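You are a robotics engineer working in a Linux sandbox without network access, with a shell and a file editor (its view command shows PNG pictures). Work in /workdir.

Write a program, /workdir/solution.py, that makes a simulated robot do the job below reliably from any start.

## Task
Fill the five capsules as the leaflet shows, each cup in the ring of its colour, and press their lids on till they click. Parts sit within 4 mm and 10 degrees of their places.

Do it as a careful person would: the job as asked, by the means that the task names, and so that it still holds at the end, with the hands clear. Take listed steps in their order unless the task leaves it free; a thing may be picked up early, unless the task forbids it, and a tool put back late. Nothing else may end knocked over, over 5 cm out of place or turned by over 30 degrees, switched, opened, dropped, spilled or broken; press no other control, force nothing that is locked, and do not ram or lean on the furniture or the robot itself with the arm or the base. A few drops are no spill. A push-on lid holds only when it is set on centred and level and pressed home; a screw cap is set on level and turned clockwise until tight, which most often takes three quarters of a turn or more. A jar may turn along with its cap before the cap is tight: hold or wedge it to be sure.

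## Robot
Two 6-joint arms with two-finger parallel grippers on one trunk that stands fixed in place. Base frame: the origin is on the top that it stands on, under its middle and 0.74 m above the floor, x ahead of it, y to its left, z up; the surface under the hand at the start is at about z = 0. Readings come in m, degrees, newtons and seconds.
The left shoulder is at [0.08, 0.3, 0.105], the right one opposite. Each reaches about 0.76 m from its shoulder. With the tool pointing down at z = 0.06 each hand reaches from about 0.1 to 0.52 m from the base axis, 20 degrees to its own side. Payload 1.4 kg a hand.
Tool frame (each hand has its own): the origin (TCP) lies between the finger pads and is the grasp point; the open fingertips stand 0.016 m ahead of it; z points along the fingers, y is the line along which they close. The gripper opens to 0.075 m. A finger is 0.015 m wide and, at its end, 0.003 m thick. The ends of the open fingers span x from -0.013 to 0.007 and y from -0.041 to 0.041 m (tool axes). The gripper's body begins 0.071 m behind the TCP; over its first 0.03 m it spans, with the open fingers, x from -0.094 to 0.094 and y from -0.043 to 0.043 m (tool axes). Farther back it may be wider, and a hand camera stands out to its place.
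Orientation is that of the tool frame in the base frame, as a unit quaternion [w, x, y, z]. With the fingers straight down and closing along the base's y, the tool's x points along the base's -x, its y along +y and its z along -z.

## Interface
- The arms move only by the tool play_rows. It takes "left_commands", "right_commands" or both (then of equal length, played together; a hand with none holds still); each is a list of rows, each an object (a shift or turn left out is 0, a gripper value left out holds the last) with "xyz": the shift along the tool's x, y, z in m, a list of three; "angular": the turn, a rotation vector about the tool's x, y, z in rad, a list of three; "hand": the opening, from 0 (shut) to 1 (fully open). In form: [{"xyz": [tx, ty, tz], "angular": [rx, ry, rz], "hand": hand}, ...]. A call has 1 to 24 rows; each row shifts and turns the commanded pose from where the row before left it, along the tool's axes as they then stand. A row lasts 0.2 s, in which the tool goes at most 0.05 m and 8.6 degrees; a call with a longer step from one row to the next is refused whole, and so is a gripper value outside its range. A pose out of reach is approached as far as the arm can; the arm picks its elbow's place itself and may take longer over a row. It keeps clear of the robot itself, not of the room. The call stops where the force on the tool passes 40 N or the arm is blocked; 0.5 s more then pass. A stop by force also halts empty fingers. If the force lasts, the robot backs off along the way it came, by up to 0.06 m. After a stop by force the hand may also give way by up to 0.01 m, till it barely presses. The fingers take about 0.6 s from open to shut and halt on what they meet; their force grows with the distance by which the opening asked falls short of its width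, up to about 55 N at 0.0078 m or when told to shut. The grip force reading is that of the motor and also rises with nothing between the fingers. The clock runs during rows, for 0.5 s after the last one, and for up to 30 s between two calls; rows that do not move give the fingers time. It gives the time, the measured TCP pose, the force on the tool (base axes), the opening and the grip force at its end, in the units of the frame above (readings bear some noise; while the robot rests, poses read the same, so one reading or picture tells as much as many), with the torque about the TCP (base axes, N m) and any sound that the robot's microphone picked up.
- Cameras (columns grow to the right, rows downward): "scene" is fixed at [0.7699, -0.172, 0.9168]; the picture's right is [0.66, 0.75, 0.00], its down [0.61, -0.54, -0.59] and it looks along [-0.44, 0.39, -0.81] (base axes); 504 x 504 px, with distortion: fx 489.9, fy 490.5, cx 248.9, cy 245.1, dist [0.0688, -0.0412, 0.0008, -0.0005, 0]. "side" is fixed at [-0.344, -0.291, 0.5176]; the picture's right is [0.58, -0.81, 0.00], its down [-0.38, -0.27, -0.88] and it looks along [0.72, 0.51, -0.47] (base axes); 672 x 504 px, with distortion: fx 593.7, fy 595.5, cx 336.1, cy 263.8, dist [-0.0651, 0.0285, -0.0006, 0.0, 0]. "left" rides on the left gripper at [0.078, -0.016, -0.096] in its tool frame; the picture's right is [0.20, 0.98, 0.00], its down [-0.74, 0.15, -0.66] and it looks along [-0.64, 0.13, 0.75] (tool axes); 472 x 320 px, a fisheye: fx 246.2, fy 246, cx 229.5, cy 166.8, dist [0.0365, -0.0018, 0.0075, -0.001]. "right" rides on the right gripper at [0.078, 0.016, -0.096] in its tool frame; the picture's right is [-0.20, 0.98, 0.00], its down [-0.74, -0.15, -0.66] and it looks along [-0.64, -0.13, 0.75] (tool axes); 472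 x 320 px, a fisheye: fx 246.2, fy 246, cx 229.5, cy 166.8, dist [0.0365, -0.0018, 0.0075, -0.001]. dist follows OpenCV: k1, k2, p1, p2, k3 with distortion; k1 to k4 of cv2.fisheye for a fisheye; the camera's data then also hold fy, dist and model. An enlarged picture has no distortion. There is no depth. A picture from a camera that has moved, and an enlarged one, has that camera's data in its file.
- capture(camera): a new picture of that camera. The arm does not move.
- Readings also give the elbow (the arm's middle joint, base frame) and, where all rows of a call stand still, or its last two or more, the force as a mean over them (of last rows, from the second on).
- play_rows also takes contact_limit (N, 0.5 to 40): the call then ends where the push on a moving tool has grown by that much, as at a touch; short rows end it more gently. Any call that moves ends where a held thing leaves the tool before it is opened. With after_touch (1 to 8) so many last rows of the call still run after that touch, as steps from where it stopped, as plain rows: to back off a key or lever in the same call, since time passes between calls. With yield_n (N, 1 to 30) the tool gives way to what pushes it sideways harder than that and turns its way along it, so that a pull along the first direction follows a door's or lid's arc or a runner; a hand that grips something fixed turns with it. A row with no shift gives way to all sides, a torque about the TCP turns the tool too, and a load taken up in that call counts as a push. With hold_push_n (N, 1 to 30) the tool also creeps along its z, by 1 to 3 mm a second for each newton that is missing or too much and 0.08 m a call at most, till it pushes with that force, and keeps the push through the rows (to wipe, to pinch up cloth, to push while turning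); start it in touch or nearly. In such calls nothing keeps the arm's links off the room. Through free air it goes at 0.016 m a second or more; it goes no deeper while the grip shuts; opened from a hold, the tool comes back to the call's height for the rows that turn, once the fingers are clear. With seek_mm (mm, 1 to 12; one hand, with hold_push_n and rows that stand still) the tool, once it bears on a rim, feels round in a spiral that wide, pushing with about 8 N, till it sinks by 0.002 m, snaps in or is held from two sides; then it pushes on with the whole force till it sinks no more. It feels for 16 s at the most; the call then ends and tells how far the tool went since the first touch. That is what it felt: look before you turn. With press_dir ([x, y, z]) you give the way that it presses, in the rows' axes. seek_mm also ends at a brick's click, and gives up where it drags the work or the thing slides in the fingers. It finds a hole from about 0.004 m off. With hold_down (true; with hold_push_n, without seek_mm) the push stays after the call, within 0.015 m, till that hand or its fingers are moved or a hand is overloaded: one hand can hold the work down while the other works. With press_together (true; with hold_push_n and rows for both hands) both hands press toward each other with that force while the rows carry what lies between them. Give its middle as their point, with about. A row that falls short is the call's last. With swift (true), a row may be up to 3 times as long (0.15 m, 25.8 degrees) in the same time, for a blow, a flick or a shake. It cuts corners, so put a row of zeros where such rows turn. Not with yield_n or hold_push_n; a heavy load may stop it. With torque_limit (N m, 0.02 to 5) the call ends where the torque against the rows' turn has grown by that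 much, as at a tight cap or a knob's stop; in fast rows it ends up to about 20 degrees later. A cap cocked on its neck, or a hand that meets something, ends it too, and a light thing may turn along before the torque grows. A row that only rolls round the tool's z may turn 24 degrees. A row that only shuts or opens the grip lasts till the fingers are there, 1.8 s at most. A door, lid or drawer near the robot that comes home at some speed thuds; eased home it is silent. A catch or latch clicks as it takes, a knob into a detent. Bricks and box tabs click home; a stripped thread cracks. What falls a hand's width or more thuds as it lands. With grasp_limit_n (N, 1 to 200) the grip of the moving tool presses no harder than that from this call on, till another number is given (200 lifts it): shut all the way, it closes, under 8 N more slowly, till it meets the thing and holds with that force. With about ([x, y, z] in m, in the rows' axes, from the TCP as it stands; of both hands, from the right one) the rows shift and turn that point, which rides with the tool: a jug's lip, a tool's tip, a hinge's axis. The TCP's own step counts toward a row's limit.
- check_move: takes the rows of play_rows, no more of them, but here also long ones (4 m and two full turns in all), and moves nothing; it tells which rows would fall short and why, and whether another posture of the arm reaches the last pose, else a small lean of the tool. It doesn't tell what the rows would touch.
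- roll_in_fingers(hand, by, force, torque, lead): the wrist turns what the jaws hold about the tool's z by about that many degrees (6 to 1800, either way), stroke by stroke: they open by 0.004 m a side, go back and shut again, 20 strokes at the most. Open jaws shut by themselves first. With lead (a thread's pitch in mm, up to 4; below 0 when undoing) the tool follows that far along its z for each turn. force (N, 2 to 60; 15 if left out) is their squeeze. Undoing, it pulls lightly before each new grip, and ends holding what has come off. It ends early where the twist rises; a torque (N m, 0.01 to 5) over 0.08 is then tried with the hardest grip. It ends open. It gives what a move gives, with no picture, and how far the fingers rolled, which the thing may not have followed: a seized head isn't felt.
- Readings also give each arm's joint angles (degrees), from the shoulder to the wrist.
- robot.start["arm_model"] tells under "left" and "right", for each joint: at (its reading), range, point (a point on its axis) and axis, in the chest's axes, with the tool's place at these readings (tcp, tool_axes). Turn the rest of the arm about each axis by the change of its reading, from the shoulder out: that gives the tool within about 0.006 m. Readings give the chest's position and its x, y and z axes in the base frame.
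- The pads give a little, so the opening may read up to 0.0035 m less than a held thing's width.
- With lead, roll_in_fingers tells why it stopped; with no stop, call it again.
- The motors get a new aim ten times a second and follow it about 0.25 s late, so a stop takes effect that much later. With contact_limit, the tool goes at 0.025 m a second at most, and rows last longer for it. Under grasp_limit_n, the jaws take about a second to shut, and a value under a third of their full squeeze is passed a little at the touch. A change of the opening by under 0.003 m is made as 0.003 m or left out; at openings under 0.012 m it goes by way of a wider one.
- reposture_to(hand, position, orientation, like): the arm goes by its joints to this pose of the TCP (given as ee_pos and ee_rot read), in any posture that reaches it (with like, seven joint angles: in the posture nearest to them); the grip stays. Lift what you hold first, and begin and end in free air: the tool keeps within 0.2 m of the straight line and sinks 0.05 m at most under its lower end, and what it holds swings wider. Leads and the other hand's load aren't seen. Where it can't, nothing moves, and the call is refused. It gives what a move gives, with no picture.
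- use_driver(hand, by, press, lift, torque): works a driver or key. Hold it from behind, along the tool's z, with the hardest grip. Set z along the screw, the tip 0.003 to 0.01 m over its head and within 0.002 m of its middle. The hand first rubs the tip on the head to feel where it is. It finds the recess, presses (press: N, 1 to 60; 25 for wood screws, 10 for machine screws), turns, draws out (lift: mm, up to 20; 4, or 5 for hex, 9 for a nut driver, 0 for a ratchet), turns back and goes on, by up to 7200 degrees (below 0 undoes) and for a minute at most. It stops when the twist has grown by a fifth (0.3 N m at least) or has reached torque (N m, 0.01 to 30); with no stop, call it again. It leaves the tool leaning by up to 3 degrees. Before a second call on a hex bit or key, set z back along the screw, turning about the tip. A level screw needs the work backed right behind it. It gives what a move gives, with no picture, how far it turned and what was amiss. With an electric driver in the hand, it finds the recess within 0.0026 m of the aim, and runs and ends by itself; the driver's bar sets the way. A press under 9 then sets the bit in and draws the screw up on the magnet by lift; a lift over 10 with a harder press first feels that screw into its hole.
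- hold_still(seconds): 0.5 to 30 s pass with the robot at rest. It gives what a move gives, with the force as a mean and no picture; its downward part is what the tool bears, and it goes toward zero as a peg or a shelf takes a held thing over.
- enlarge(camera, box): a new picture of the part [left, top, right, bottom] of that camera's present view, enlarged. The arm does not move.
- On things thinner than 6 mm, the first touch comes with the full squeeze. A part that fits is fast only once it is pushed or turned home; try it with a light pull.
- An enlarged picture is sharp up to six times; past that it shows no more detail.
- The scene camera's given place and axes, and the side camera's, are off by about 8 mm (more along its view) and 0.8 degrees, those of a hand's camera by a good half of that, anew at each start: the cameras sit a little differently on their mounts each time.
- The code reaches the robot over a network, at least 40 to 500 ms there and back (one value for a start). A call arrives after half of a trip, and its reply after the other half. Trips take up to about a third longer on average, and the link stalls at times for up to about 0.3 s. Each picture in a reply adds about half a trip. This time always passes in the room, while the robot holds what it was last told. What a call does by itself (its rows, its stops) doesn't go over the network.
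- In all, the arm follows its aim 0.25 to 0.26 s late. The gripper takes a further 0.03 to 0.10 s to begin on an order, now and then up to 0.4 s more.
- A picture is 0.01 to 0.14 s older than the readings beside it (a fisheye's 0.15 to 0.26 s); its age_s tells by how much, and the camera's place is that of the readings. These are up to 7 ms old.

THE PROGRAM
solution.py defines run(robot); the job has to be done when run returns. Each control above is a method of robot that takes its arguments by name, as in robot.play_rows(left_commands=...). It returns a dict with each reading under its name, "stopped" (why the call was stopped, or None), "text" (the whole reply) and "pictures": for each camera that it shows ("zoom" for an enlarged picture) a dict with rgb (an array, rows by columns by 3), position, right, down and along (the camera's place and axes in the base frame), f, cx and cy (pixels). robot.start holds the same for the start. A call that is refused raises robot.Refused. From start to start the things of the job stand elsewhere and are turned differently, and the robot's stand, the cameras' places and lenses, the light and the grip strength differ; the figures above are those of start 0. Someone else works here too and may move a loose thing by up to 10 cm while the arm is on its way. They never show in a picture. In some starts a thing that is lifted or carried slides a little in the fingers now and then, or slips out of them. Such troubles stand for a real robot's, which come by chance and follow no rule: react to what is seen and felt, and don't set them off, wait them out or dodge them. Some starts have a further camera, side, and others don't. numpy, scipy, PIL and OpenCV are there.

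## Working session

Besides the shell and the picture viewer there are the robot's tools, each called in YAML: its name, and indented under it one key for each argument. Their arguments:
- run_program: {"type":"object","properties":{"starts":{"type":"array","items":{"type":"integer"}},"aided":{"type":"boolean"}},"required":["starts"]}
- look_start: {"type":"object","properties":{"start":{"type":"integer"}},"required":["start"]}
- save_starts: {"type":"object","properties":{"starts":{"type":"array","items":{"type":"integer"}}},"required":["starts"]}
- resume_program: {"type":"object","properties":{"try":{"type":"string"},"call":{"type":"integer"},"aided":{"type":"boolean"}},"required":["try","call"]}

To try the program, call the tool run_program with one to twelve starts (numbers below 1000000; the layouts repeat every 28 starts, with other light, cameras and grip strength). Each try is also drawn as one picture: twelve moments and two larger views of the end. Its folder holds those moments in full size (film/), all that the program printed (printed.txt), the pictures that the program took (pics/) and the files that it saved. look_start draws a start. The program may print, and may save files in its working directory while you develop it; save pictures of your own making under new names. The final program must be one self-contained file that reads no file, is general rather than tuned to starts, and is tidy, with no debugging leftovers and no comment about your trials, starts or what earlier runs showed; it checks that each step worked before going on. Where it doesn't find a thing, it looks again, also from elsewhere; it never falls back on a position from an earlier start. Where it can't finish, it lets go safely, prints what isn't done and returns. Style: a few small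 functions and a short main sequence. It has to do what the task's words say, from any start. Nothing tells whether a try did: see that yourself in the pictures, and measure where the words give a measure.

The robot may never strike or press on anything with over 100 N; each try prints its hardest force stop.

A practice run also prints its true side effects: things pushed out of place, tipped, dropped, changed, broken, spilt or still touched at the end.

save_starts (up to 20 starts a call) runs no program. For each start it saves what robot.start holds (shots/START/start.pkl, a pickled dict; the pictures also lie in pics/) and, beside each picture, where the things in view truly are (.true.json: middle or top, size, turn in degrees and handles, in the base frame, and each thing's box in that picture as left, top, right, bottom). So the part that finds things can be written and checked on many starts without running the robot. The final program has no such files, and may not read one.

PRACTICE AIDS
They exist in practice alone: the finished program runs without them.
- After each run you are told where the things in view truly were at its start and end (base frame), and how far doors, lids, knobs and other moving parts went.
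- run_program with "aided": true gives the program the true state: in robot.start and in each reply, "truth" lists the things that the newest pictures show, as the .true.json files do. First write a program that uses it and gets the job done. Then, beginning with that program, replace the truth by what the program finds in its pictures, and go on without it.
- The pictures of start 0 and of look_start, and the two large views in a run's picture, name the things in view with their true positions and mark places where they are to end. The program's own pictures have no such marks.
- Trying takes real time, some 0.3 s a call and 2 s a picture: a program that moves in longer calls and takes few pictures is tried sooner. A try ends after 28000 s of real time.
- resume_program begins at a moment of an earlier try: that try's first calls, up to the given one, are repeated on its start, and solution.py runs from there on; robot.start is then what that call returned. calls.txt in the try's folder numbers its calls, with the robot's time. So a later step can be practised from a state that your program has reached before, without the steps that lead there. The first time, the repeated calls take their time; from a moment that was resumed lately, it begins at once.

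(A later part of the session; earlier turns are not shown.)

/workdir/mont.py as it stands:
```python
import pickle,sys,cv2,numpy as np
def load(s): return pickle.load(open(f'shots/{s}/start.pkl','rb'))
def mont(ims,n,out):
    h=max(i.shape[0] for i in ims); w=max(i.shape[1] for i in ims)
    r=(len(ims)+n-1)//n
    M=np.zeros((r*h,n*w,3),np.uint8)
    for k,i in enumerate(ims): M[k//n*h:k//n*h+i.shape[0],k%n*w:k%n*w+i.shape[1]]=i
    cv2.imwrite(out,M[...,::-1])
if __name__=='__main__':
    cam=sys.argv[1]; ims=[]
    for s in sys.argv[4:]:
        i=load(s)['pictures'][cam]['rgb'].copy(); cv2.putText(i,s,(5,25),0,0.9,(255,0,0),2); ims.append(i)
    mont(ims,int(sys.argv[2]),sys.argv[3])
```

run_program:
  starts: [54,55,56,57,59,60,61,62,63,64,65,66]

```text
start 54: the program ran to its end; ended at 1042 s after 633 calls; force stops 0; side effects: none; picture: runs/043_start54/film.png
truly, at the start (base frame, m): capsule holder middle [0.368, 0.141, 0.024], turned -135.0 degrees; green capsule cup middle [0.54, 0.367, 0.021], turned -135.0 degrees; toy duck middle [0.549, 0.269, 0.017], turned -135.0 degrees; pink capsule cup middle [0.637, 0.357, 0.021], turned -135.0 degrees; toy die middle [0.284, 0.004, 0.015], turned -135.0 degrees; blue capsule cup middle [0.583, 0.411, 0.021], turned -135.0 degrees; toy car middle [0.506, 0.226, 0.014], turned -135.0 degrees; red capsule cup middle [0.452, 0.279, 0.021], turned -135.0 degrees; star eraser middle [0.241, -0.041, 0.014], turned -135.0 degrees; yellow capsule cup middle [0.496, 0.323, 0.021], turned -135.0 degrees; bouncy ball middle [0.593, 0.313, 0.017], turned -135.0 degrees; clear capsule lid middle [0.152, -0.128, 0.019], turned -135.0 degrees; clear capsule lid middle [0.23, 0.057, 0.019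], turned -135.0 degrees; clear capsule lid middle [0.186, 0.013, 0.019], turned -135.0 degrees; clear capsule lid middle [0.142, -0.03, 0.019], turned -135.0 degrees; clear capsule lid middle [0.098, -0.074, 0.019], turned -135.0 degrees
truly, at the end (base frame, m): capsule holder middle [0.367, 0.142, 0.024], turned -135.0 degrees; green capsule cup middle [0.436, 0.167, 0.043], turned -158.0 degrees; toy duck middle [0.436, 0.166, 0.042], turned -135.0 degrees; pink capsule cup middle [0.388, 0.119, 0.043], turned -164.0 degrees; toy die middle [0.387, 0.119, 0.04], turned -135.0 degrees; blue capsule cup middle [0.341, 0.072, 0.043], turned 173.0 degrees; toy car middle [0.341, 0.071, 0.039], turned -136.0 degrees; red capsule cup middle [0.368, 0.187, 0.043], turned -163.0 degrees; star eraser middle [0.369, 0.186, 0.039], turned -136.0 degrees; yellow capsule cup middle [0.32, 0.139, 0.043], turned -171.0 degrees; bouncy ball middle [0.319, 0.139, 0.042], turned -174.0 degrees; clear capsule lid middle [0.388, 0.119, 0.065], turned -88.0 degrees; clear capsule lid middle [0.32, 0.139, 0.065], turned -106.0 degrees; clear capsule lid middle [0.368, 0.187, 0.065], turned -66.0 degrees; clear capsule lid middle [0.341, 0.072, 0.065], turned -85.0 degrees; clear capsule lid middle [0.436, 0.167, 0.065], turned -66.0 degrees
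All five capsules are filled and closed.

start 55: the program ran to its end; ended at 984 s after 552 calls; force stops 0; side effects: none; picture: runs/043_start55/film.png
truly, at the start (base frame, m): capsule holder middle [0.368, 0.141, 0.024], turned -135.0 degrees; green capsule cup middle [0.54, 0.367, 0.021], turned -135.0 degrees; toy duck middle [0.549, 0.269, 0.017], turned -135.0 degrees; pink capsule cup middle [0.637, 0.357, 0.021], turned -135.0 degrees; toy die middle [0.284, 0.004, 0.015], turned -135.0 degrees; blue capsule cup middle [0.583, 0.411, 0.021], turned -135.0 degrees; toy car middle [0.506, 0.226, 0.014], turned -135.0 degrees; red capsule cup middle [0.452, 0.279, 0.021], turned -135.0 degrees; star eraser middle [0.241, -0.041, 0.014], turned -135.0 degrees; yellow capsule cup middle [0.496, 0.323, 0.021], turned -135.0 degrees; bouncy ball middle [0.593, 0.313, 0.017], turned -135.0 degrees; clear capsule lid middle [0.152, -0.128, 0.019], turned -135.0 degrees; clear capsule lid middle [0.23, 0.057, 0.019], turned -135.0 degrees; clear capsule lid middle [0.186, 0.013, 0.019], turned -135.0 degrees; clear capsule lid middle [0.142, -0.03, 0.019], turned -135.0 degrees; clear capsule lid middle [0.098, -0.074, 0.019], turned -135.0 degrees
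truly, at the end (base frame, m): capsule holder middle [0.367, 0.141, 0.024], turned -135.0 degrees; green capsule cup middle [0.437, 0.167, 0.043], turned -162.0 degrees; toy duck middle [0.437, 0.166, 0.042], turned -135.0 degrees; pink capsule cup middle [0.388, 0.119, 0.043], turned -165.0 degrees; toy die middle [0.387, 0.119, 0.04], turned -135.0 degrees; blue capsule cup middle [0.341, 0.072, 0.043], turned 171.0 degrees; toy car middle [0.341, 0.071, 0.039], turned -133.0 degrees; red capsule cup middle [0.368, 0.186, 0.043], turned -165.0 degrees; star eraser middle [0.368, 0.186, 0.039], turned -135.0 degrees; yellow capsule cup middle [0.32, 0.139, 0.043], turned -165.0 degrees; bouncy ball middle [0.32, 0.139, 0.042], turned -165.0 degrees; clear capsule lid middle [0.388, 0.119, 0.065], turned -87.0 degrees; clear capsule lid middle [0.32, 0.139, 0.065], turned -105.0 degrees; clear capsule lid middle [0.368, 0.186, 0.065], turned -64.0 degrees; clear capsule lid middle [0.341, 0.072, 0.065], turned -84.0 degrees; clear capsule lid middle [0.437, 0.167, 0.065], turned -65.0 degrees
All five capsules are filled and closed.

start 56: the program ran to its end; ended at 851 s after 582 calls; force stops 0; side effects: none; picture: runs/043_start56/film.png
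truly, at the start (base frame, m): capsule holder middle [0.368, 0.142, 0.024], turned -135.0 degrees; green capsule cup middle [0.54, 0.367, 0.021], turned -135.0 degrees; toy duck middle [0.55, 0.27, 0.017], turned -135.0 degrees; pink capsule cup middle [0.638, 0.357, 0.021], turned -135.0 degrees; toy die middle [0.284, 0.004, 0.015], turned -135.0 degrees; blue capsule cup middle [0.584, 0.411, 0.021], turned -135.0 degrees; toy car middle [0.506, 0.226, 0.014], turned -135.0 degrees; red capsule cup middle [0.452, 0.28, 0.021], turned -135.0 degrees; star eraser middle [0.241, -0.041, 0.014], turned -135.0 degrees; yellow capsule cup middle [0.496, 0.323, 0.021], turned -135.0 degrees; bouncy ball middle [0.594, 0.313, 0.017], turned -135.0 degrees; clear capsule lid middle [0.152, -0.128, 0.019], turned -135.0 degrees; clear capsule lid middle [0.23, 0.058, 0.019], turned -135.0 degrees; clear capsule lid middle [0.186, 0.014, 0.019], turned -135.0 degrees; clear capsule lid middle [0.142, -0.03, 0.019], turned -135.0 degrees; clear capsule lid middle [0.098, -0.074, 0.019], turned -135.0 degrees
truly, at the end (base frame, m): capsule holder middle [0.368, 0.142, 0.024], turned -135.0 degrees; green capsule cup middle [0.437, 0.168, 0.043], turned -156.0 degrees; toy duck middle [0.438, 0.168, 0.042], turned -135.0 degrees; pink capsule cup middle [0.389, 0.12, 0.043], turned -165.0 degrees; toy die middle [0.388, 0.12, 0.04], turned -135.0 degrees; blue capsule cup middle [0.341, 0.072, 0.043], turned 163.0 degrees; toy car middle [0.342, 0.072, 0.039], turned -135.0 degrees; red capsule cup middle [0.369, 0.187, 0.043], turned -165.0 degrees; star eraser middle [0.369, 0.187, 0.039], turned -135.0 degrees; yellow capsule cup middle [0.322, 0.14, 0.043], turned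 -173.0 degrees; bouncy ball middle [0.323, 0.147, 0.043], turned -166.0 degrees; clear capsule lid middle [0.389, 0.12, 0.065], turned -86.0 degrees; clear capsule lid middle [0.322, 0.14, 0.065], turned -106.0 degrees; clear capsule lid middle [0.369, 0.187, 0.065], turned -64.0 degrees; clear capsule lid middle [0.341, 0.072, 0.065], turned -83.0 degrees; clear capsule lid middle [0.437, 0.168, 0.065], turned -64.0 degrees
Not done: the ball is in its cup, but doesn't sit in the middle or is turned

start 57: the program ran to its end; ended at 1032 s after 637 calls; force stops 0; side effects: none; picture: runs/043_start57/film.png
truly, at the start (base frame, m): capsule holder middle [0.368, 0.141, 0.024], turned -135.0 degrees; green capsule cup middle [0.54, 0.367, 0.021], turned -135.0 degrees; toy duck middle [0.549, 0.269, 0.017], turned -135.0 degrees; pink capsule cup middle [0.637, 0.357, 0.021], turned -135.0 degrees; toy die middle [0.284, 0.004, 0.015], turned -135.0 degrees; blue capsule cup middle [0.583, 0.411, 0.021], turned -135.0 degrees; toy car middle [0.506, 0.226, 0.014], turned -135.0 degrees; red capsule cup middle [0.452, 0.279, 0.021], turned -135.0 degrees; star eraser middle [0.241, -0.041, 0.014], turned -135.0 degrees; yellow capsule cup middle [0.496, 0.323, 0.021], turned -135.0 degrees; bouncy ball middle [0.593, 0.313, 0.017], turned -135.0 degrees; clear capsule lid middle [0.152, -0.128, 0.019], turned -135.0 degrees; clear capsule lid middle [0.23, 0.057, 0.019], turned -135.0 degrees; clear capsule lid middle [0.186, 0.013, 0.019], turned -135.0 degrees; clear capsule lid middle [0.142, -0.03, 0.019], turned -135.0 degrees; clear capsule lid middle [0.098, -0.074, 0.019], turned -135.0 degrees
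truly, at the end (base frame, m): capsule holder middle [0.368, 0.142, 0.024], turned -135.0 degrees; green capsule cup middle [0.437, 0.167, 0.043], turned -161.0 degrees; toy duck middle [0.438, 0.167, 0.042], turned -136.0 degrees; pink capsule cup middle [0.39, 0.12, 0.043], turned -169.0 degrees; toy die middle [0.39, 0.12, 0.04], turned -134.0 degrees; blue capsule cup middle [0.342, 0.071, 0.043], turned 176.0 degrees; toy car middle [0.344, 0.07, 0.039], turned -134.0 degrees; red capsule cup middle [0.371, 0.188, 0.043], turned -153.0 degrees; star eraser middle [0.372, 0.189, 0.039], turned -136.0 degrees; yellow capsule cup middle [0.322, 0.138, 0.043], turned -172.0 degrees; bouncy ball middle [0.322, 0.138, 0.042], turned -162.0 degrees; clear capsule lid middle [0.39, 0.12, 0.065], turned -85.0 degrees; clear capsule lid middle [0.322, 0.138, 0.065], turned -105.0 degrees; clear capsule lid middle [0.371, 0.188, 0.065], turned -62.0 degrees; clear capsule lid middle [0.342, 0.071, 0.065], turned -84.0 degrees; clear capsule lid middle [0.437, 0.167, 0.065], turned -64.0 degrees
All five capsules are filled and closed.

start 59: the program ran to its end; ended at 981 s after 594 calls; force stops 0; side effects: none; picture: runs/043_start59/film.png
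truly, at the start (base frame, m): capsule holder middle [0.368, 0.141, 0.024], turned -135.0 degrees; green capsule cup middle [0.54, 0.367, 0.021], turned -135.0 degrees; toy duck middle [0.549, 0.269, 0.017], turned -135.0 degrees; pink capsule cup middle [0.637, 0.357, 0.021], turned -135.0 degrees; toy die middle [0.284, 0.004, 0.015], turned -135.0 degrees; blue capsule cup middle [0.583, 0.411, 0.021], turned -135.0 degrees; toy car middle [0.506, 0.226, 0.014], turned -135.0 degrees; red capsule cup middle [0.452, 0.279, 0.021], turned -135.0 degrees; star eraser middle [0.241, -0.041, 0.014], turned -135.0 degrees; yellow capsule cup middle [0.496, 0.323, 0.021], turned -135.0 degrees; bouncy ball middle [0.593, 0.313, 0.017], turned -135.0 degrees; clear capsule lid middle [0.152, -0.128, 0.019], turned -135.0 degrees; clear capsule lid middle [0.23, 0.057, 0.019], turned -135.0 degrees; clear capsule lid middle [0.186, 0.013, 0.019], turned -135.0 degrees; clear capsule lid middle [0.142, -0.03, 0.019], turned -135.0 degrees; clear capsule lid middle [0.098, -0.074, 0.019], turned -135.0 degrees
truly, at the end (base frame, m): capsule holder middle [0.367, 0.142, 0.024], turned -135.0 degrees; green capsule cup middle [0.437, 0.168, 0.043], turned -167.0 degrees; toy duck middle [0.436, 0.167, 0.042], turned -137.0 degrees; pink capsule cup middle [0.388, 0.119, 0.043], turned -167.0 degrees; toy die middle [0.387, 0.119, 0.04], turned -137.0 degrees; blue capsule cup middle [0.341, 0.072, 0.043], turned 171.0 degrees; toy car middle [0.342, 0.071, 0.039], turned -136.0 degrees; red capsule cup middle [0.369, 0.187, 0.043], turned -157.0 degrees; star eraser middle [0.37, 0.186, 0.039], turned -136.0 degrees; yellow capsule cup middle [0.321, 0.139, 0.043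], turned -167.0 degrees; bouncy ball middle [0.321, 0.139, 0.042], turned -164.0 degrees; clear capsule lid middle [0.388, 0.119, 0.065], turned -89.0 degrees; clear capsule lid middle [0.321, 0.139, 0.065], turned -106.0 degrees; clear capsule lid middle [0.369, 0.187, 0.065], turned -67.0 degrees; clear capsule lid middle [0.341, 0.072, 0.065], turned -84.0 degrees; clear capsule lid middle [0.437, 0.168, 0.065], turned -66.0 degrees
All five capsules are filled and closed.

start 60: the program ran to its end; ended at 1073 s after 586 calls; force stops 0; side effects: none; picture: runs/043_start60/film.png
truly, at the start (base frame, m): capsule holder middle [0.368, 0.141, 0.024], turned -135.0 degrees; green capsule cup middle [0.54, 0.367, 0.021], turned -135.0 degrees; toy duck middle [0.549, 0.269, 0.017], turned -135.0 degrees; pink capsule cup middle [0.637, 0.357, 0.021], turned -135.0 degrees; toy die middle [0.284, 0.004, 0.015], turned -135.0 degrees; blue capsule cup middle [0.583, 0.411, 0.021], turned -135.0 degrees; toy car middle [0.506, 0.226, 0.014], turned -135.0 degrees; red capsule cup middle [0.452, 0.279, 0.021], turned -135.0 degrees; star eraser middle [0.241, -0.041, 0.014], turned -135.0 degrees; yellow capsule cup middle [0.496, 0.323, 0.021], turned -135.0 degrees; bouncy ball middle [0.593, 0.313, 0.017], turned -135.0 degrees; clear capsule lid middle [0.152, -0.128, 0.019], turned -135.0 degrees; clear capsule lid middle [0.23, 0.057, 0.019], turned -135.0 degrees; clear capsule lid middle [0.186, 0.013, 0.019], turned -135.0 degrees; clear capsule lid middle [0.142, -0.03, 0.019], turned -135.0 degrees; clear capsule lid middle [0.098, -0.074, 0.019], turned -135.0 degrees
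truly, at the end (base frame, m): capsule holder middle [0.367, 0.142, 0.024], turned -135.0 degrees; green capsule cup middle [0.437, 0.168, 0.043], turned -155.0 degrees; toy duck middle [0.439, 0.166, 0.042], turned -133.0 degrees; pink capsule cup middle [0.388, 0.12, 0.043], turned -165.0 degrees; toy die middle [0.387, 0.12, 0.04], turned -137.0 degrees; blue capsule cup middle [0.341, 0.072, 0.043], turned 171.0 degrees; toy car middle [0.342, 0.072, 0.039], turned -135.0 degrees; red capsule cup middle [0.369, 0.187, 0.043], turned -153.0 degrees; star eraser middle [0.37, 0.186, 0.039], turned -135.0 degrees; yellow capsule cup middle [0.322, 0.14, 0.043], turned -174.0 degrees; bouncy ball middle [0.32, 0.14, 0.042], turned -166.0 degrees; clear capsule lid middle [0.388, 0.12, 0.065], turned -89.0 degrees; clear capsule lid middle [0.322, 0.14, 0.065], turned -107.0 degrees; clear capsule lid middle [0.369, 0.187, 0.065], turned -66.0 degrees; clear capsule lid middle [0.341, 0.072, 0.065], turned -87.0 degrees; clear capsule lid middle [0.437, 0.168, 0.065], turned -65.0 degrees
All five capsules are filled and closed.

start 61: the program ran to its end; ended at 891 s after 589 calls; force stops 0; side effects: none; picture: runs/043_start61/film.png
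truly, at the start (base frame, m): capsule holder middle [0.368, 0.141, 0.024], turned -135.0 degrees; green capsule cup middle [0.54, 0.367, 0.021], turned -135.0 degrees; toy duck middle [0.549, 0.269, 0.017], turned -135.0 degrees; pink capsule cup middle [0.637, 0.357, 0.021], turned -135.0 degrees; toy die middle [0.284, 0.004, 0.015], turned -135.0 degrees; blue capsule cup middle [0.583, 0.411, 0.021], turned -135.0 degrees; toy car middle [0.506, 0.226, 0.014], turned -135.0 degrees; red capsule cup middle [0.452, 0.279, 0.021], turned -135.0 degrees; star eraser middle [0.241, -0.041, 0.014], turned -135.0 degrees; yellow capsule cup middle [0.496, 0.323, 0.021], turned -135.0 degrees; bouncy ball middle [0.593, 0.313, 0.017], turned -135.0 degrees; clear capsule lid middle [0.152, -0.128, 0.019], turned -135.0 degrees; clear capsule lid middle [0.23, 0.057, 0.019], turned -135.0 degrees; clear capsule lid middle [0.186, 0.013, 0.019], turned -135.0 degrees; clear capsule lid middle [0.142, -0.03, 0.019], turned -135.0 degrees; clear capsule lid middle [0.098, -0.074, 0.019], turned -135.0 degrees
truly, at the end (base frame, m): capsule holder middle [0.367, 0.142, 0.024], turned -135.0 degrees; green capsule cup middle [0.438, 0.167, 0.043], turned -158.0 degrees; toy duck middle [0.434, 0.169, 0.042], turned -135.0 degrees; pink capsule cup middle [0.388, 0.119, 0.043], turned -165.0 degrees; toy die middle [0.388, 0.119, 0.04], turned -135.0 degrees; blue capsule cup middle [0.342, 0.072, 0.043], turned 170.0 degrees; toy car middle [0.341, 0.071, 0.039], turned -135.0 degrees; red capsule cup middle [0.369, 0.187, 0.043], turned -164.0 degrees; star eraser middle [0.37, 0.187, 0.039], turned -135.0 degrees; yellow capsule cup middle [0.321, 0.14, 0.043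], turned -165.0 degrees; bouncy ball middle [0.319, 0.141, 0.042], turned 101.0 degrees; clear capsule lid middle [0.388, 0.119, 0.065], turned -86.0 degrees; clear capsule lid middle [0.321, 0.14, 0.065], turned -111.0 degrees; clear capsule lid middle [0.369, 0.187, 0.065], turned -67.0 degrees; clear capsule lid middle [0.342, 0.072, 0.065], turned -84.0 degrees; clear capsule lid middle [0.438, 0.167, 0.065], turned -63.0 degrees
put_toy, yellow: stopped in row 9 (left hand): the held thing left the tool; the commanded pose is now the measured one
All five capsules are filled and closed.

start 62: the program ran to its end; ended at 893 s after 597 calls; force stops 0; side effects: none; picture: runs/043_start62/film.png
truly, at the start (base frame, m): capsule holder middle [0.368, 0.141, 0.024], turned -135.0 degrees; green capsule cup middle [0.54, 0.367, 0.021], turned -135.0 degrees; toy duck middle [0.549, 0.269, 0.017], turned -135.0 degrees; pink capsule cup middle [0.637, 0.357, 0.021], turned -135.0 degrees; toy die middle [0.284, 0.004, 0.015], turned -135.0 degrees; blue capsule cup middle [0.583, 0.411, 0.021], turned -135.0 degrees; toy car middle [0.506, 0.226, 0.014], turned -135.0 degrees; red capsule cup middle [0.452, 0.279, 0.021], turned -135.0 degrees; star eraser middle [0.241, -0.041, 0.014], turned -135.0 degrees; yellow capsule cup middle [0.496, 0.323, 0.021], turned -135.0 degrees; bouncy ball middle [0.593, 0.313, 0.017], turned -135.0 degrees; clear capsule lid middle [0.152, -0.128, 0.019], turned -135.0 degrees; clear capsule lid middle [0.23, 0.057, 0.019], turned -135.0 degrees; clear capsule lid middle [0.186, 0.013, 0.019], turned -135.0 degrees; clear capsule lid middle [0.142, -0.03, 0.019], turned -135.0 degrees; clear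 capsule lid middle [0.098, -0.074, 0.019], turned -135.0 degrees
truly, at the end (base frame, m): capsule holder middle [0.367, 0.142, 0.024], turned -135.0 degrees; green capsule cup middle [0.437, 0.168, 0.043], turned -165.0 degrees; toy duck middle [0.437, 0.167, 0.042], turned -133.0 degrees; pink capsule cup middle [0.388, 0.119, 0.043], turned -166.0 degrees; toy die middle [0.389, 0.119, 0.04], turned -133.0 degrees; blue capsule cup middle [0.341, 0.072, 0.043], turned 161.0 degrees; toy car middle [0.342, 0.071, 0.039], turned -134.0 degrees; red capsule cup middle [0.369, 0.187, 0.043], turned -142.0 degrees; star eraser middle [0.37, 0.187, 0.039], turned -135.0 degrees; yellow capsule cup middle [0.322, 0.139, 0.043], turned -177.0 degrees; bouncy ball middle [0.321, 0.14, 0.042], turned -170.0 degrees; clear capsule lid middle [0.388, 0.119, 0.065], turned -93.0 degrees; clear capsule lid middle [0.322, 0.139, 0.065], turned -110.0 degrees; clear capsule lid middle [0.369, 0.187, 0.065], turned -62.0 degrees; clear capsule lid middle [0.341, 0.072, 0.065], turned -86.0 degrees; clear capsule lid middle [0.437, 0.168, 0.065], turned -68.0 degrees
set_cup, red: a part has moved
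All five capsules are filled and closed.

start 63: the program ran to its end; ended at 894 s after 572 calls; force stops 0; side effects: none; picture: runs/043_start63/film.png
truly, at the start (base frame, m): capsule holder middle [0.368, 0.141, 0.024], turned -135.0 degrees; green capsule cup middle [0.54, 0.367, 0.021], turned -135.0 degrees; toy duck middle [0.549, 0.269, 0.017], turned -135.0 degrees; pink capsule cup middle [0.637, 0.357, 0.021], turned -135.0 degrees; toy die middle [0.284, 0.004, 0.015], turned -135.0 degrees; blue capsule cup middle [0.583, 0.411, 0.021], turned -135.0 degrees; toy car middle [0.506, 0.226, 0.014], turned -135.0 degrees; red capsule cup middle [0.452, 0.279, 0.021], turned -135.0 degrees; star eraser middle [0.241, -0.041, 0.014], turned -135.0 degrees; yellow capsule cup middle [0.496, 0.323, 0.021], turned -135.0 degrees; bouncy ball middle [0.593, 0.313, 0.017], turned -135.0 degrees; clear capsule lid middle [0.152, -0.128, 0.019], turned -135.0 degrees; clear capsule lid middle [0.23, 0.057, 0.019], turned -135.0 degrees; clear capsule lid middle [0.186, 0.013, 0.019], turned -135.0 degrees; clear capsule lid middle [0.142, -0.03, 0.019], turned -135.0 degrees; clear capsule lid middle [0.098, -0.074, 0.019], turned -135.0 degrees
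truly, at the end (base frame, m): capsule holder middle [0.368, 0.142, 0.024], turned -135.0 degrees; green capsule cup middle [0.437, 0.168, 0.043], turned -164.0 degrees; toy duck middle [0.438, 0.169, 0.042], turned -137.0 degrees; pink capsule cup middle [0.39, 0.12, 0.043], turned -160.0 degrees; toy die middle [0.391, 0.121, 0.04], turned -130.0 degrees; blue capsule cup middle [0.342, 0.071, 0.043], turned -180.0 degrees; toy car middle [0.344, 0.07, 0.039], turned -134.0 degrees; red capsule cup middle [0.369, 0.187, 0.043], turned -163.0 degrees; star eraser middle [0.37, 0.186, 0.039], turned -135.0 degrees; yellow capsule cup middle [0.321, 0.139, 0.043], turned -170.0 degrees; bouncy ball middle [0.321, 0.139, 0.042], turned -171.0 degrees; clear capsule lid middle [0.39, 0.12, 0.065], turned -89.0 degrees; clear capsule lid middle [0.321, 0.139, 0.065], turned -107.0 degrees; clear capsule lid middle [0.369, 0.187, 0.065], turned -65.0 degrees; clear capsule lid middle [0.342, 0.071, 0.065], turned -86.0 degrees; clear capsule lid middle [0.437, 0.168, 0.065], turned -66.0 degrees
All five capsules are filled and closed.

start 64: the program ran to its end; ended at 950 s after 598 calls; force stops 0; side effects: none; picture: runs/043_start64/film.png
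truly, at the start (base frame, m): capsule holder middle [0.368, 0.141, 0.024], turned -135.0 degrees; green capsule cup middle [0.54, 0.367, 0.021], turned -135.0 degrees; toy duck middle [0.549, 0.269, 0.017], turned -135.0 degrees; pink capsule cup middle [0.637, 0.357, 0.021], turned -135.0 degrees; toy die middle [0.284, 0.004, 0.015], turned -135.0 degrees; blue capsule cup middle [0.583, 0.411, 0.021], turned -135.0 degrees; toy car middle [0.506, 0.226, 0.014], turned -135.0 degrees; red capsule cup middle [0.452, 0.279, 0.021], turned -135.0 degrees; star eraser middle [0.241, -0.041, 0.014], turned -135.0 degrees; yellow capsule cup middle [0.496, 0.323, 0.021], turned -135.0 degrees; bouncy ball middle [0.593, 0.313, 0.017], turned -135.0 degrees; clear capsule lid middle [0.152, -0.128, 0.019], turned -135.0 degrees; clear capsule lid middle [0.23, 0.057, 0.019], turned -135.0 degrees; clear capsule lid middle [0.186, 0.013, 0.019], turned -135.0 degrees; clear capsule lid middle [0.142, -0.03, 0.019], turned -135.0 degrees; clear capsule lid middle [0.098, -0.074, 0.019], turned -135.0 degrees
truly, at the end (base frame, m): capsule holder middle [0.367, 0.142, 0.024], turned -135.0 degrees; green capsule cup middle [0.436, 0.168, 0.043], turned -166.0 degrees; toy duck middle [0.437, 0.168, 0.042], turned -136.0 degrees; pink capsule cup middle [0.388, 0.119, 0.043], turned -167.0 degrees; toy die middle [0.386, 0.119, 0.04], turned -136.0 degrees; blue capsule cup middle [0.341, 0.072, 0.043], turned 170.0 degrees; toy car middle [0.342, 0.072, 0.039], turned -134.0 degrees; red capsule cup middle [0.368, 0.187, 0.043], turned -165.0 degrees; star eraser middle [0.369, 0.187, 0.039], turned -134.0 degrees; yellow capsule cup middle [0.321, 0.139, 0.043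], turned -168.0 degrees; bouncy ball middle [0.321, 0.139, 0.042], turned -167.0 degrees; clear capsule lid middle [0.388, 0.119, 0.065], turned -88.0 degrees; clear capsule lid middle [0.321, 0.139, 0.065], turned -115.0 degrees; clear capsule lid middle [0.368, 0.187, 0.065], turned -66.0 degrees; clear capsule lid middle [0.341, 0.072, 0.065], turned -84.0 degrees; clear capsule lid middle [0.436, 0.168, 0.065], turned -65.0 degrees
All five capsules are filled and closed.

start 65: the program ran to its end; ended at 996 s after 629 calls; force stops 0; side effects: none; picture: runs/043_start65/film.png
truly, at the start (base frame, m): capsule holder middle [0.368, 0.141, 0.024], turned -135.0 degrees; green capsule cup middle [0.54, 0.367, 0.021], turned -135.0 degrees; toy duck middle [0.549, 0.269, 0.017], turned -135.0 degrees; pink capsule cup middle [0.637, 0.357, 0.021], turned -135.0 degrees; toy die middle [0.284, 0.004, 0.015], turned -135.0 degrees; blue capsule cup middle [0.583, 0.411, 0.021], turned -135.0 degrees; toy car middle [0.506, 0.226, 0.014], turned -135.0 degrees; red capsule cup middle [0.452, 0.279, 0.021], turned -135.0 degrees; star eraser middle [0.241, -0.041, 0.014], turned -135.0 degrees; yellow capsule cup middle [0.496, 0.323, 0.021], turned -135.0 degrees; bouncy ball middle [0.593, 0.313, 0.017], turned -135.0 degrees; clear capsule lid middle [0.152, -0.128, 0.019], turned -135.0 degrees; clear capsule lid middle [0.23, 0.057, 0.019], turned -135.0 degrees; clear capsule lid middle [0.186, 0.013, 0.019], turned -135.0 degrees; clear capsule lid middle [0.142, -0.03, 0.019], turned -135.0 degrees; clear capsule lid middle [0.098, -0.074, 0.019], turned -135.0 degrees
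truly, at the end (base frame, m): capsule holder middle [0.368, 0.142, 0.024], turned -135.0 degrees; green capsule cup middle [0.437, 0.167, 0.043], turned -166.0 degrees; toy duck middle [0.436, 0.165, 0.042], turned -138.0 degrees; pink capsule cup middle [0.389, 0.12, 0.043], turned -166.0 degrees; toy die middle [0.389, 0.12, 0.04], turned -133.0 degrees; blue capsule cup middle [0.342, 0.073, 0.043], turned 165.0 degrees; toy car middle [0.342, 0.072, 0.039], turned -136.0 degrees; red capsule cup middle [0.369, 0.188, 0.043], turned -165.0 degrees; star eraser middle [0.369, 0.187, 0.039], turned -134.0 degrees; yellow capsule cup middle [0.322, 0.14, 0.043], turned -168.0 degrees; bouncy ball middle [0.321, 0.14, 0.042], turned -170.0 degrees; clear capsule lid middle [0.389, 0.12, 0.065], turned -91.0 degrees; clear capsule lid middle [0.322, 0.14, 0.065], turned -109.0 degrees; clear capsule lid middle [0.369, 0.188, 0.065], turned -68.0 degrees; clear capsule lid middle [0.342, 0.073, 0.065], turned -87.0 degrees; clear capsule lid middle [0.437, 0.167, 0.065], turned -66.0 degrees
All five capsules are filled and closed.

start 66: the program ran to its end; ended at 980 s after 642 calls; force stops 0; side effects: none; picture: runs/043_start66/film.png
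truly, at the start (base frame, m): capsule holder middle [0.368, 0.141, 0.024], turned -135.0 degrees; green capsule cup middle [0.54, 0.367, 0.021], turned -135.0 degrees; toy duck middle [0.549, 0.269, 0.017], turned -135.0 degrees; pink capsule cup middle [0.637, 0.357, 0.021], turned -135.0 degrees; toy die middle [0.284, 0.004, 0.015], turned -135.0 degrees; blue capsule cup middle [0.583, 0.411, 0.021], turned -135.0 degrees; toy car middle [0.506, 0.226, 0.014], turned -135.0 degrees; red capsule cup middle [0.452, 0.279, 0.021], turned -135.0 degrees; star eraser middle [0.241, -0.041, 0.014], turned -135.0 degrees; yellow capsule cup middle [0.496, 0.323, 0.021], turned -135.0 degrees; bouncy ball middle [0.593, 0.313, 0.017], turned -135.0 degrees; clear capsule lid middle [0.152, -0.128, 0.019], turned -135.0 degrees; clear capsule lid middle [0.23, 0.057, 0.019], turned -135.0 degrees; clear capsule lid middle [0.186, 0.013, 0.019], turned -135.0 degrees; clear capsule lid middle [0.142, -0.03, 0.019], turned -135.0 degrees; clear capsule lid middle [0.098, -0.074, 0.019], turned -135.0 degrees
truly, at the end (base frame, m): capsule holder middle [0.367, 0.142, 0.024], turned -135.0 degrees; green capsule cup middle [0.437, 0.168, 0.043], turned -158.0 degrees; toy duck middle [0.436, 0.168, 0.042], turned -134.0 degrees; pink capsule cup middle [0.389, 0.12, 0.043], turned -166.0 degrees; toy die middle [0.388, 0.119, 0.04], turned -134.0 degrees; blue capsule cup middle [0.341, 0.072, 0.043], turned 175.0 degrees; toy car middle [0.339, 0.069, 0.039], turned -135.0 degrees; red capsule cup middle [0.369, 0.187, 0.043], turned -167.0 degrees; star eraser middle [0.368, 0.188, 0.039], turned -137.0 degrees; yellow capsule cup middle [0.321, 0.14, 0.043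], turned -171.0 degrees; bouncy ball middle [0.321, 0.14, 0.042], turned -172.0 degrees; clear capsule lid middle [0.389, 0.12, 0.065], turned -95.0 degrees; clear capsule lid middle [0.321, 0.14, 0.065], turned -111.0 degrees; clear capsule lid middle [0.369, 0.187, 0.065], turned -70.0 degrees; clear capsule lid middle [0.341, 0.072, 0.065], turned -86.0 degrees; clear capsule lid middle [0.437, 0.168, 0.065], turned -69.0 degrees
All five capsules are filled and closed.
```

```bash
cd /workdir && cp solution.py old/final_043.py && ls runs/043_start56 | head -20; ls runs/043_start56/pics | wc -l; sed -n 1,5p runs/043_start56/calls.txt; grep -n "grasp_limit_n" runs/043_start56/calls.txt | sed -n 1,3p | cut -c1-300; cat sh2.py
```

```text
calls.txt
film
film.png
pics
printed.txt
solution.py
324
1 2.8 s play_rows
2 2.8 s enlarge
3 5.3 s play_rows
4 5.3 s enlarge
5 8.3 s play_rows
import sys,cv2
from mont import mont
ims=[]
for a in sys.argv[1:]:
    run,ns=a.split(':')
    for n in ns.split(','):
        I=cv2.imread(f'runs/{run}/L{int(n):03d}.jpg')[...,::-1].copy();cv2.putText(I,run.split('start')[1]+':'+n,(5,465),0,0.7,(255,255,0),2);ims.append(I)
mont(ims,min(len(ims),3 if len(ims)<=9 else 4),'v/a.png')
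```

```bash
cd /workdir && ls runs/043_start56/pics | head -12; ls runs/043_start56/pics | tail -4; cat mont.py; cat runs/043_start56/pics/$(ls runs/043_start56/pics | grep json | sed -n 50p)
```

```text
000_left.json
000_left.png
000_right.json
000_right.png
000_scene.json
000_scene.png
000_side.json
000_side.png
002_zoom.json
002_zoom.png
005_zoom.json
005_zoom.png
622_zoom.json
622_zoom.png
625_zoom.json
625_zoom.png
import pickle,sys,cv2,numpy as np
def load(s): return pickle.load(open(f'shots/{s}/start.pkl','rb'))
def mont(ims,n,out):
    h=max(i.shape[0] for i in ims); w=max(i.shape[1] for i in ims)
    r=(len(ims)+n-1)//n
    M=np.zeros((r*h,n*w,3),np.uint8)
    for k,i in enumerate(ims): M[k//n*h:k//n*h+i.shape[0],k%n*w:k%n*w+i.shape[1]]=i
    cv2.imwrite(out,M[...,::-1])
if __name__=='__main__':
    cam=sys.argv[1]; ims=[]
    for s in sys.argv[4:]:
        i=load(s)['pictures'][cam]['rgb'].copy(); cv2.putText(i,s,(5,25),0,0.9,(255,0,0),2); ims.append(i)
    mont(ims,int(sys.argv[2]),sys.argv[3])
{"position": [0.3581, 0.2493, 0.1164], "right": [-0.3367, 0.9411, -0.0304], "down": [0.5716, 0.23, 0.7877], "along": [0.7483, 0.2478, -0.6154], "f": 346.6, "cx": 232.5, "cy": 312.3, "age_s": 0.209}
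```

```bash
cd /workdir && cat > mz.py <<'EOF'
import sys,cv2,glob,os
from mont import mont
# mz.py RUN a b [step] [size]
run=sys.argv[1];a,b=int(sys.argv[2]),int(sys.argv[3]);st=int(sys.argv[4]) if len(sys.argv)>4 else 1;sz=int(sys.argv[5]) if len(sys.argv)>5 else 200
fs=[f for f in sorted(glob.glob(f'runs/{run}/pics/*_zoom.png')) if a<=int(os.path.basename(f)[:3])<=b][::st]
ims=[]
for f in fs:
    I=cv2.resize(cv2.imread(f)[...,::-1],(sz,sz),interpolation=cv2.INTER_AREA).copy();cv2.putText(I,os.path.basename(f)[:3],(3,16),0,0.55,(255,255,0),2);ims.append(I)
mont(ims,max(1,min(len(ims),1400//sz)),'v/a.png')
EOF
python mz.py 043_start56 200 440 2 175
```

```text
(no output)
```

View /workdir/v/a.png

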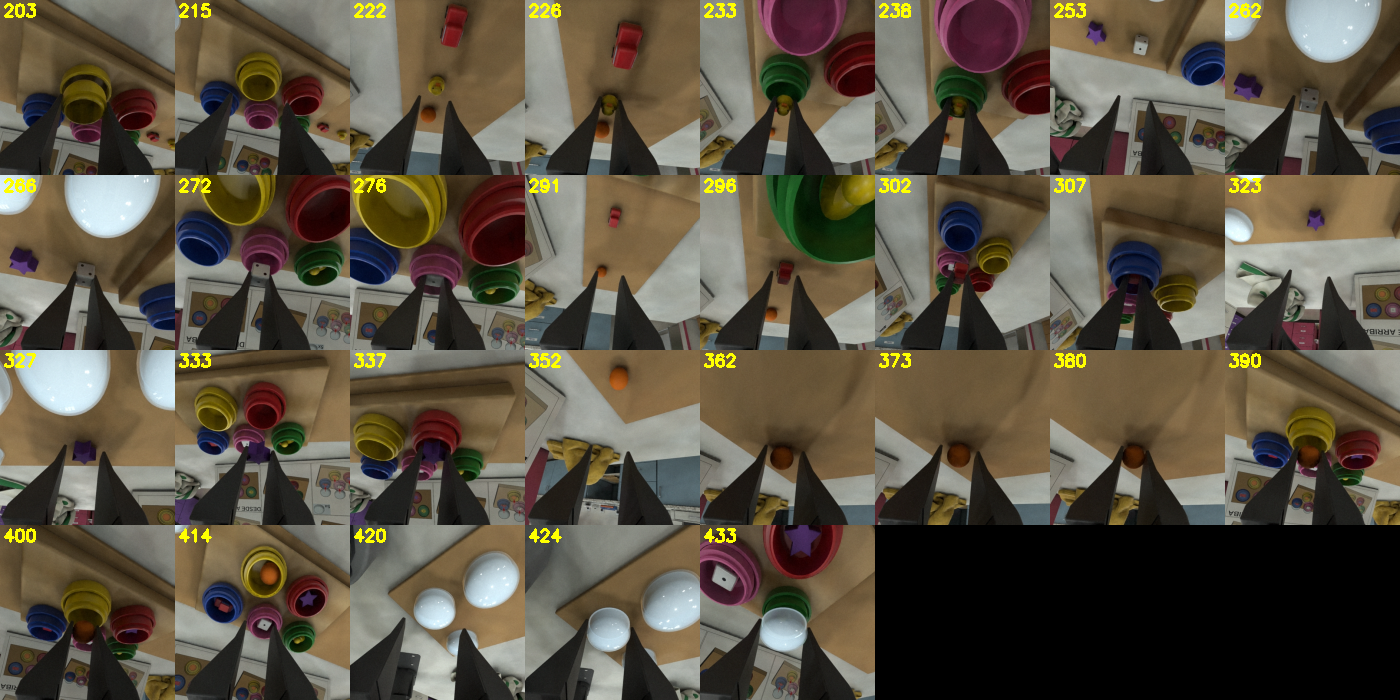

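```bash
cd /workdir && python mz.py 043_start56 378 416 1 460; sed -n 345,390p runs/043_start56/calls.txt | tr '\n' ';'
```

```text
345 499.4 s play_rows;346 501.0 s play_rows;347 501.0 s enlarge;348 502.8 s play_rows;349 504.4 s play_rows;350 505.9 s play_rows;351 507.5 s play_rows;352 507.5 s enlarge;353 509.3 s play_rows;354 510.9 s play_rows;355 512.4 s play_rows;356 514.0 s play_rows;357 514.0 s enlarge;358 516.2 s play_rows;359 516.2 s enlarge;360 517.4 s play_rows;361 518.3 s play_rows;362 519.3 s play_rows;363 520.8 s play_rows;364 521.7 s play_rows;365 523.9 s play_rows;366 525.0 s play_rows;367 526.0 s play_rows;368 528.2 s play_rows;369 530.5 s play_rows;370 530.6 s enlarge;371 531.9 s play_rows;372 532.8 s reposture_to;373 536.5 s play_rows;374 536.6 s enlarge;375 539.9 s play_rows;376 540.0 s enlarge;377 542.4 s play_rows;378 542.5 s enlarge;379 544.5 s play_rows;380 544.6 s enlarge;381 545.4 s reposture_to;382 550.6 s play_rows;383 550.7 s enlarge;384 553.4 s play_rows;385 555.0 s play_rows;386 556.5 s play_rows;387 558.1 s play_rows;388 558.1 s enlarge;389 559.8 s play_rows;390 559.9 s enlarge;
```

View /workdir/v/a.png

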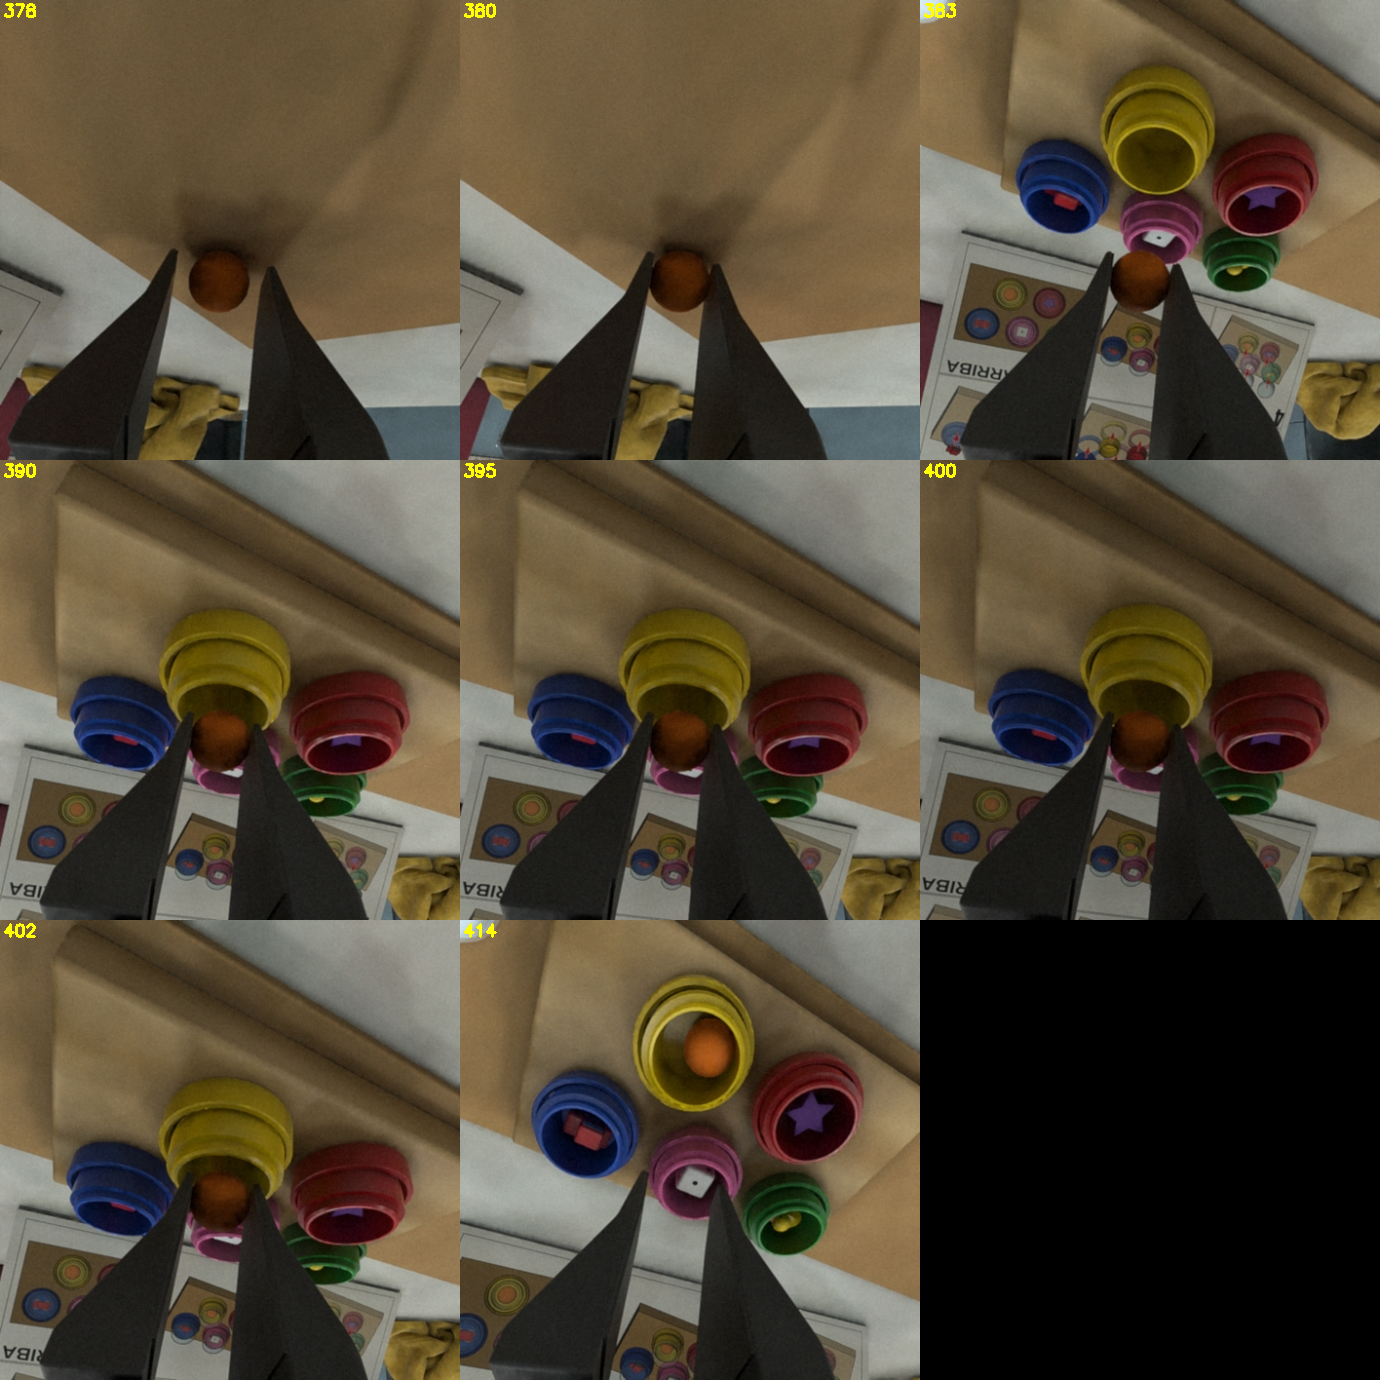

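```bash
cd /workdir && python mz.py 043_start61 205 290 1 230; cp v/a.png v/b.png; python mz.py 043_start66 290 400 1 200
```

```text
(no output)
```

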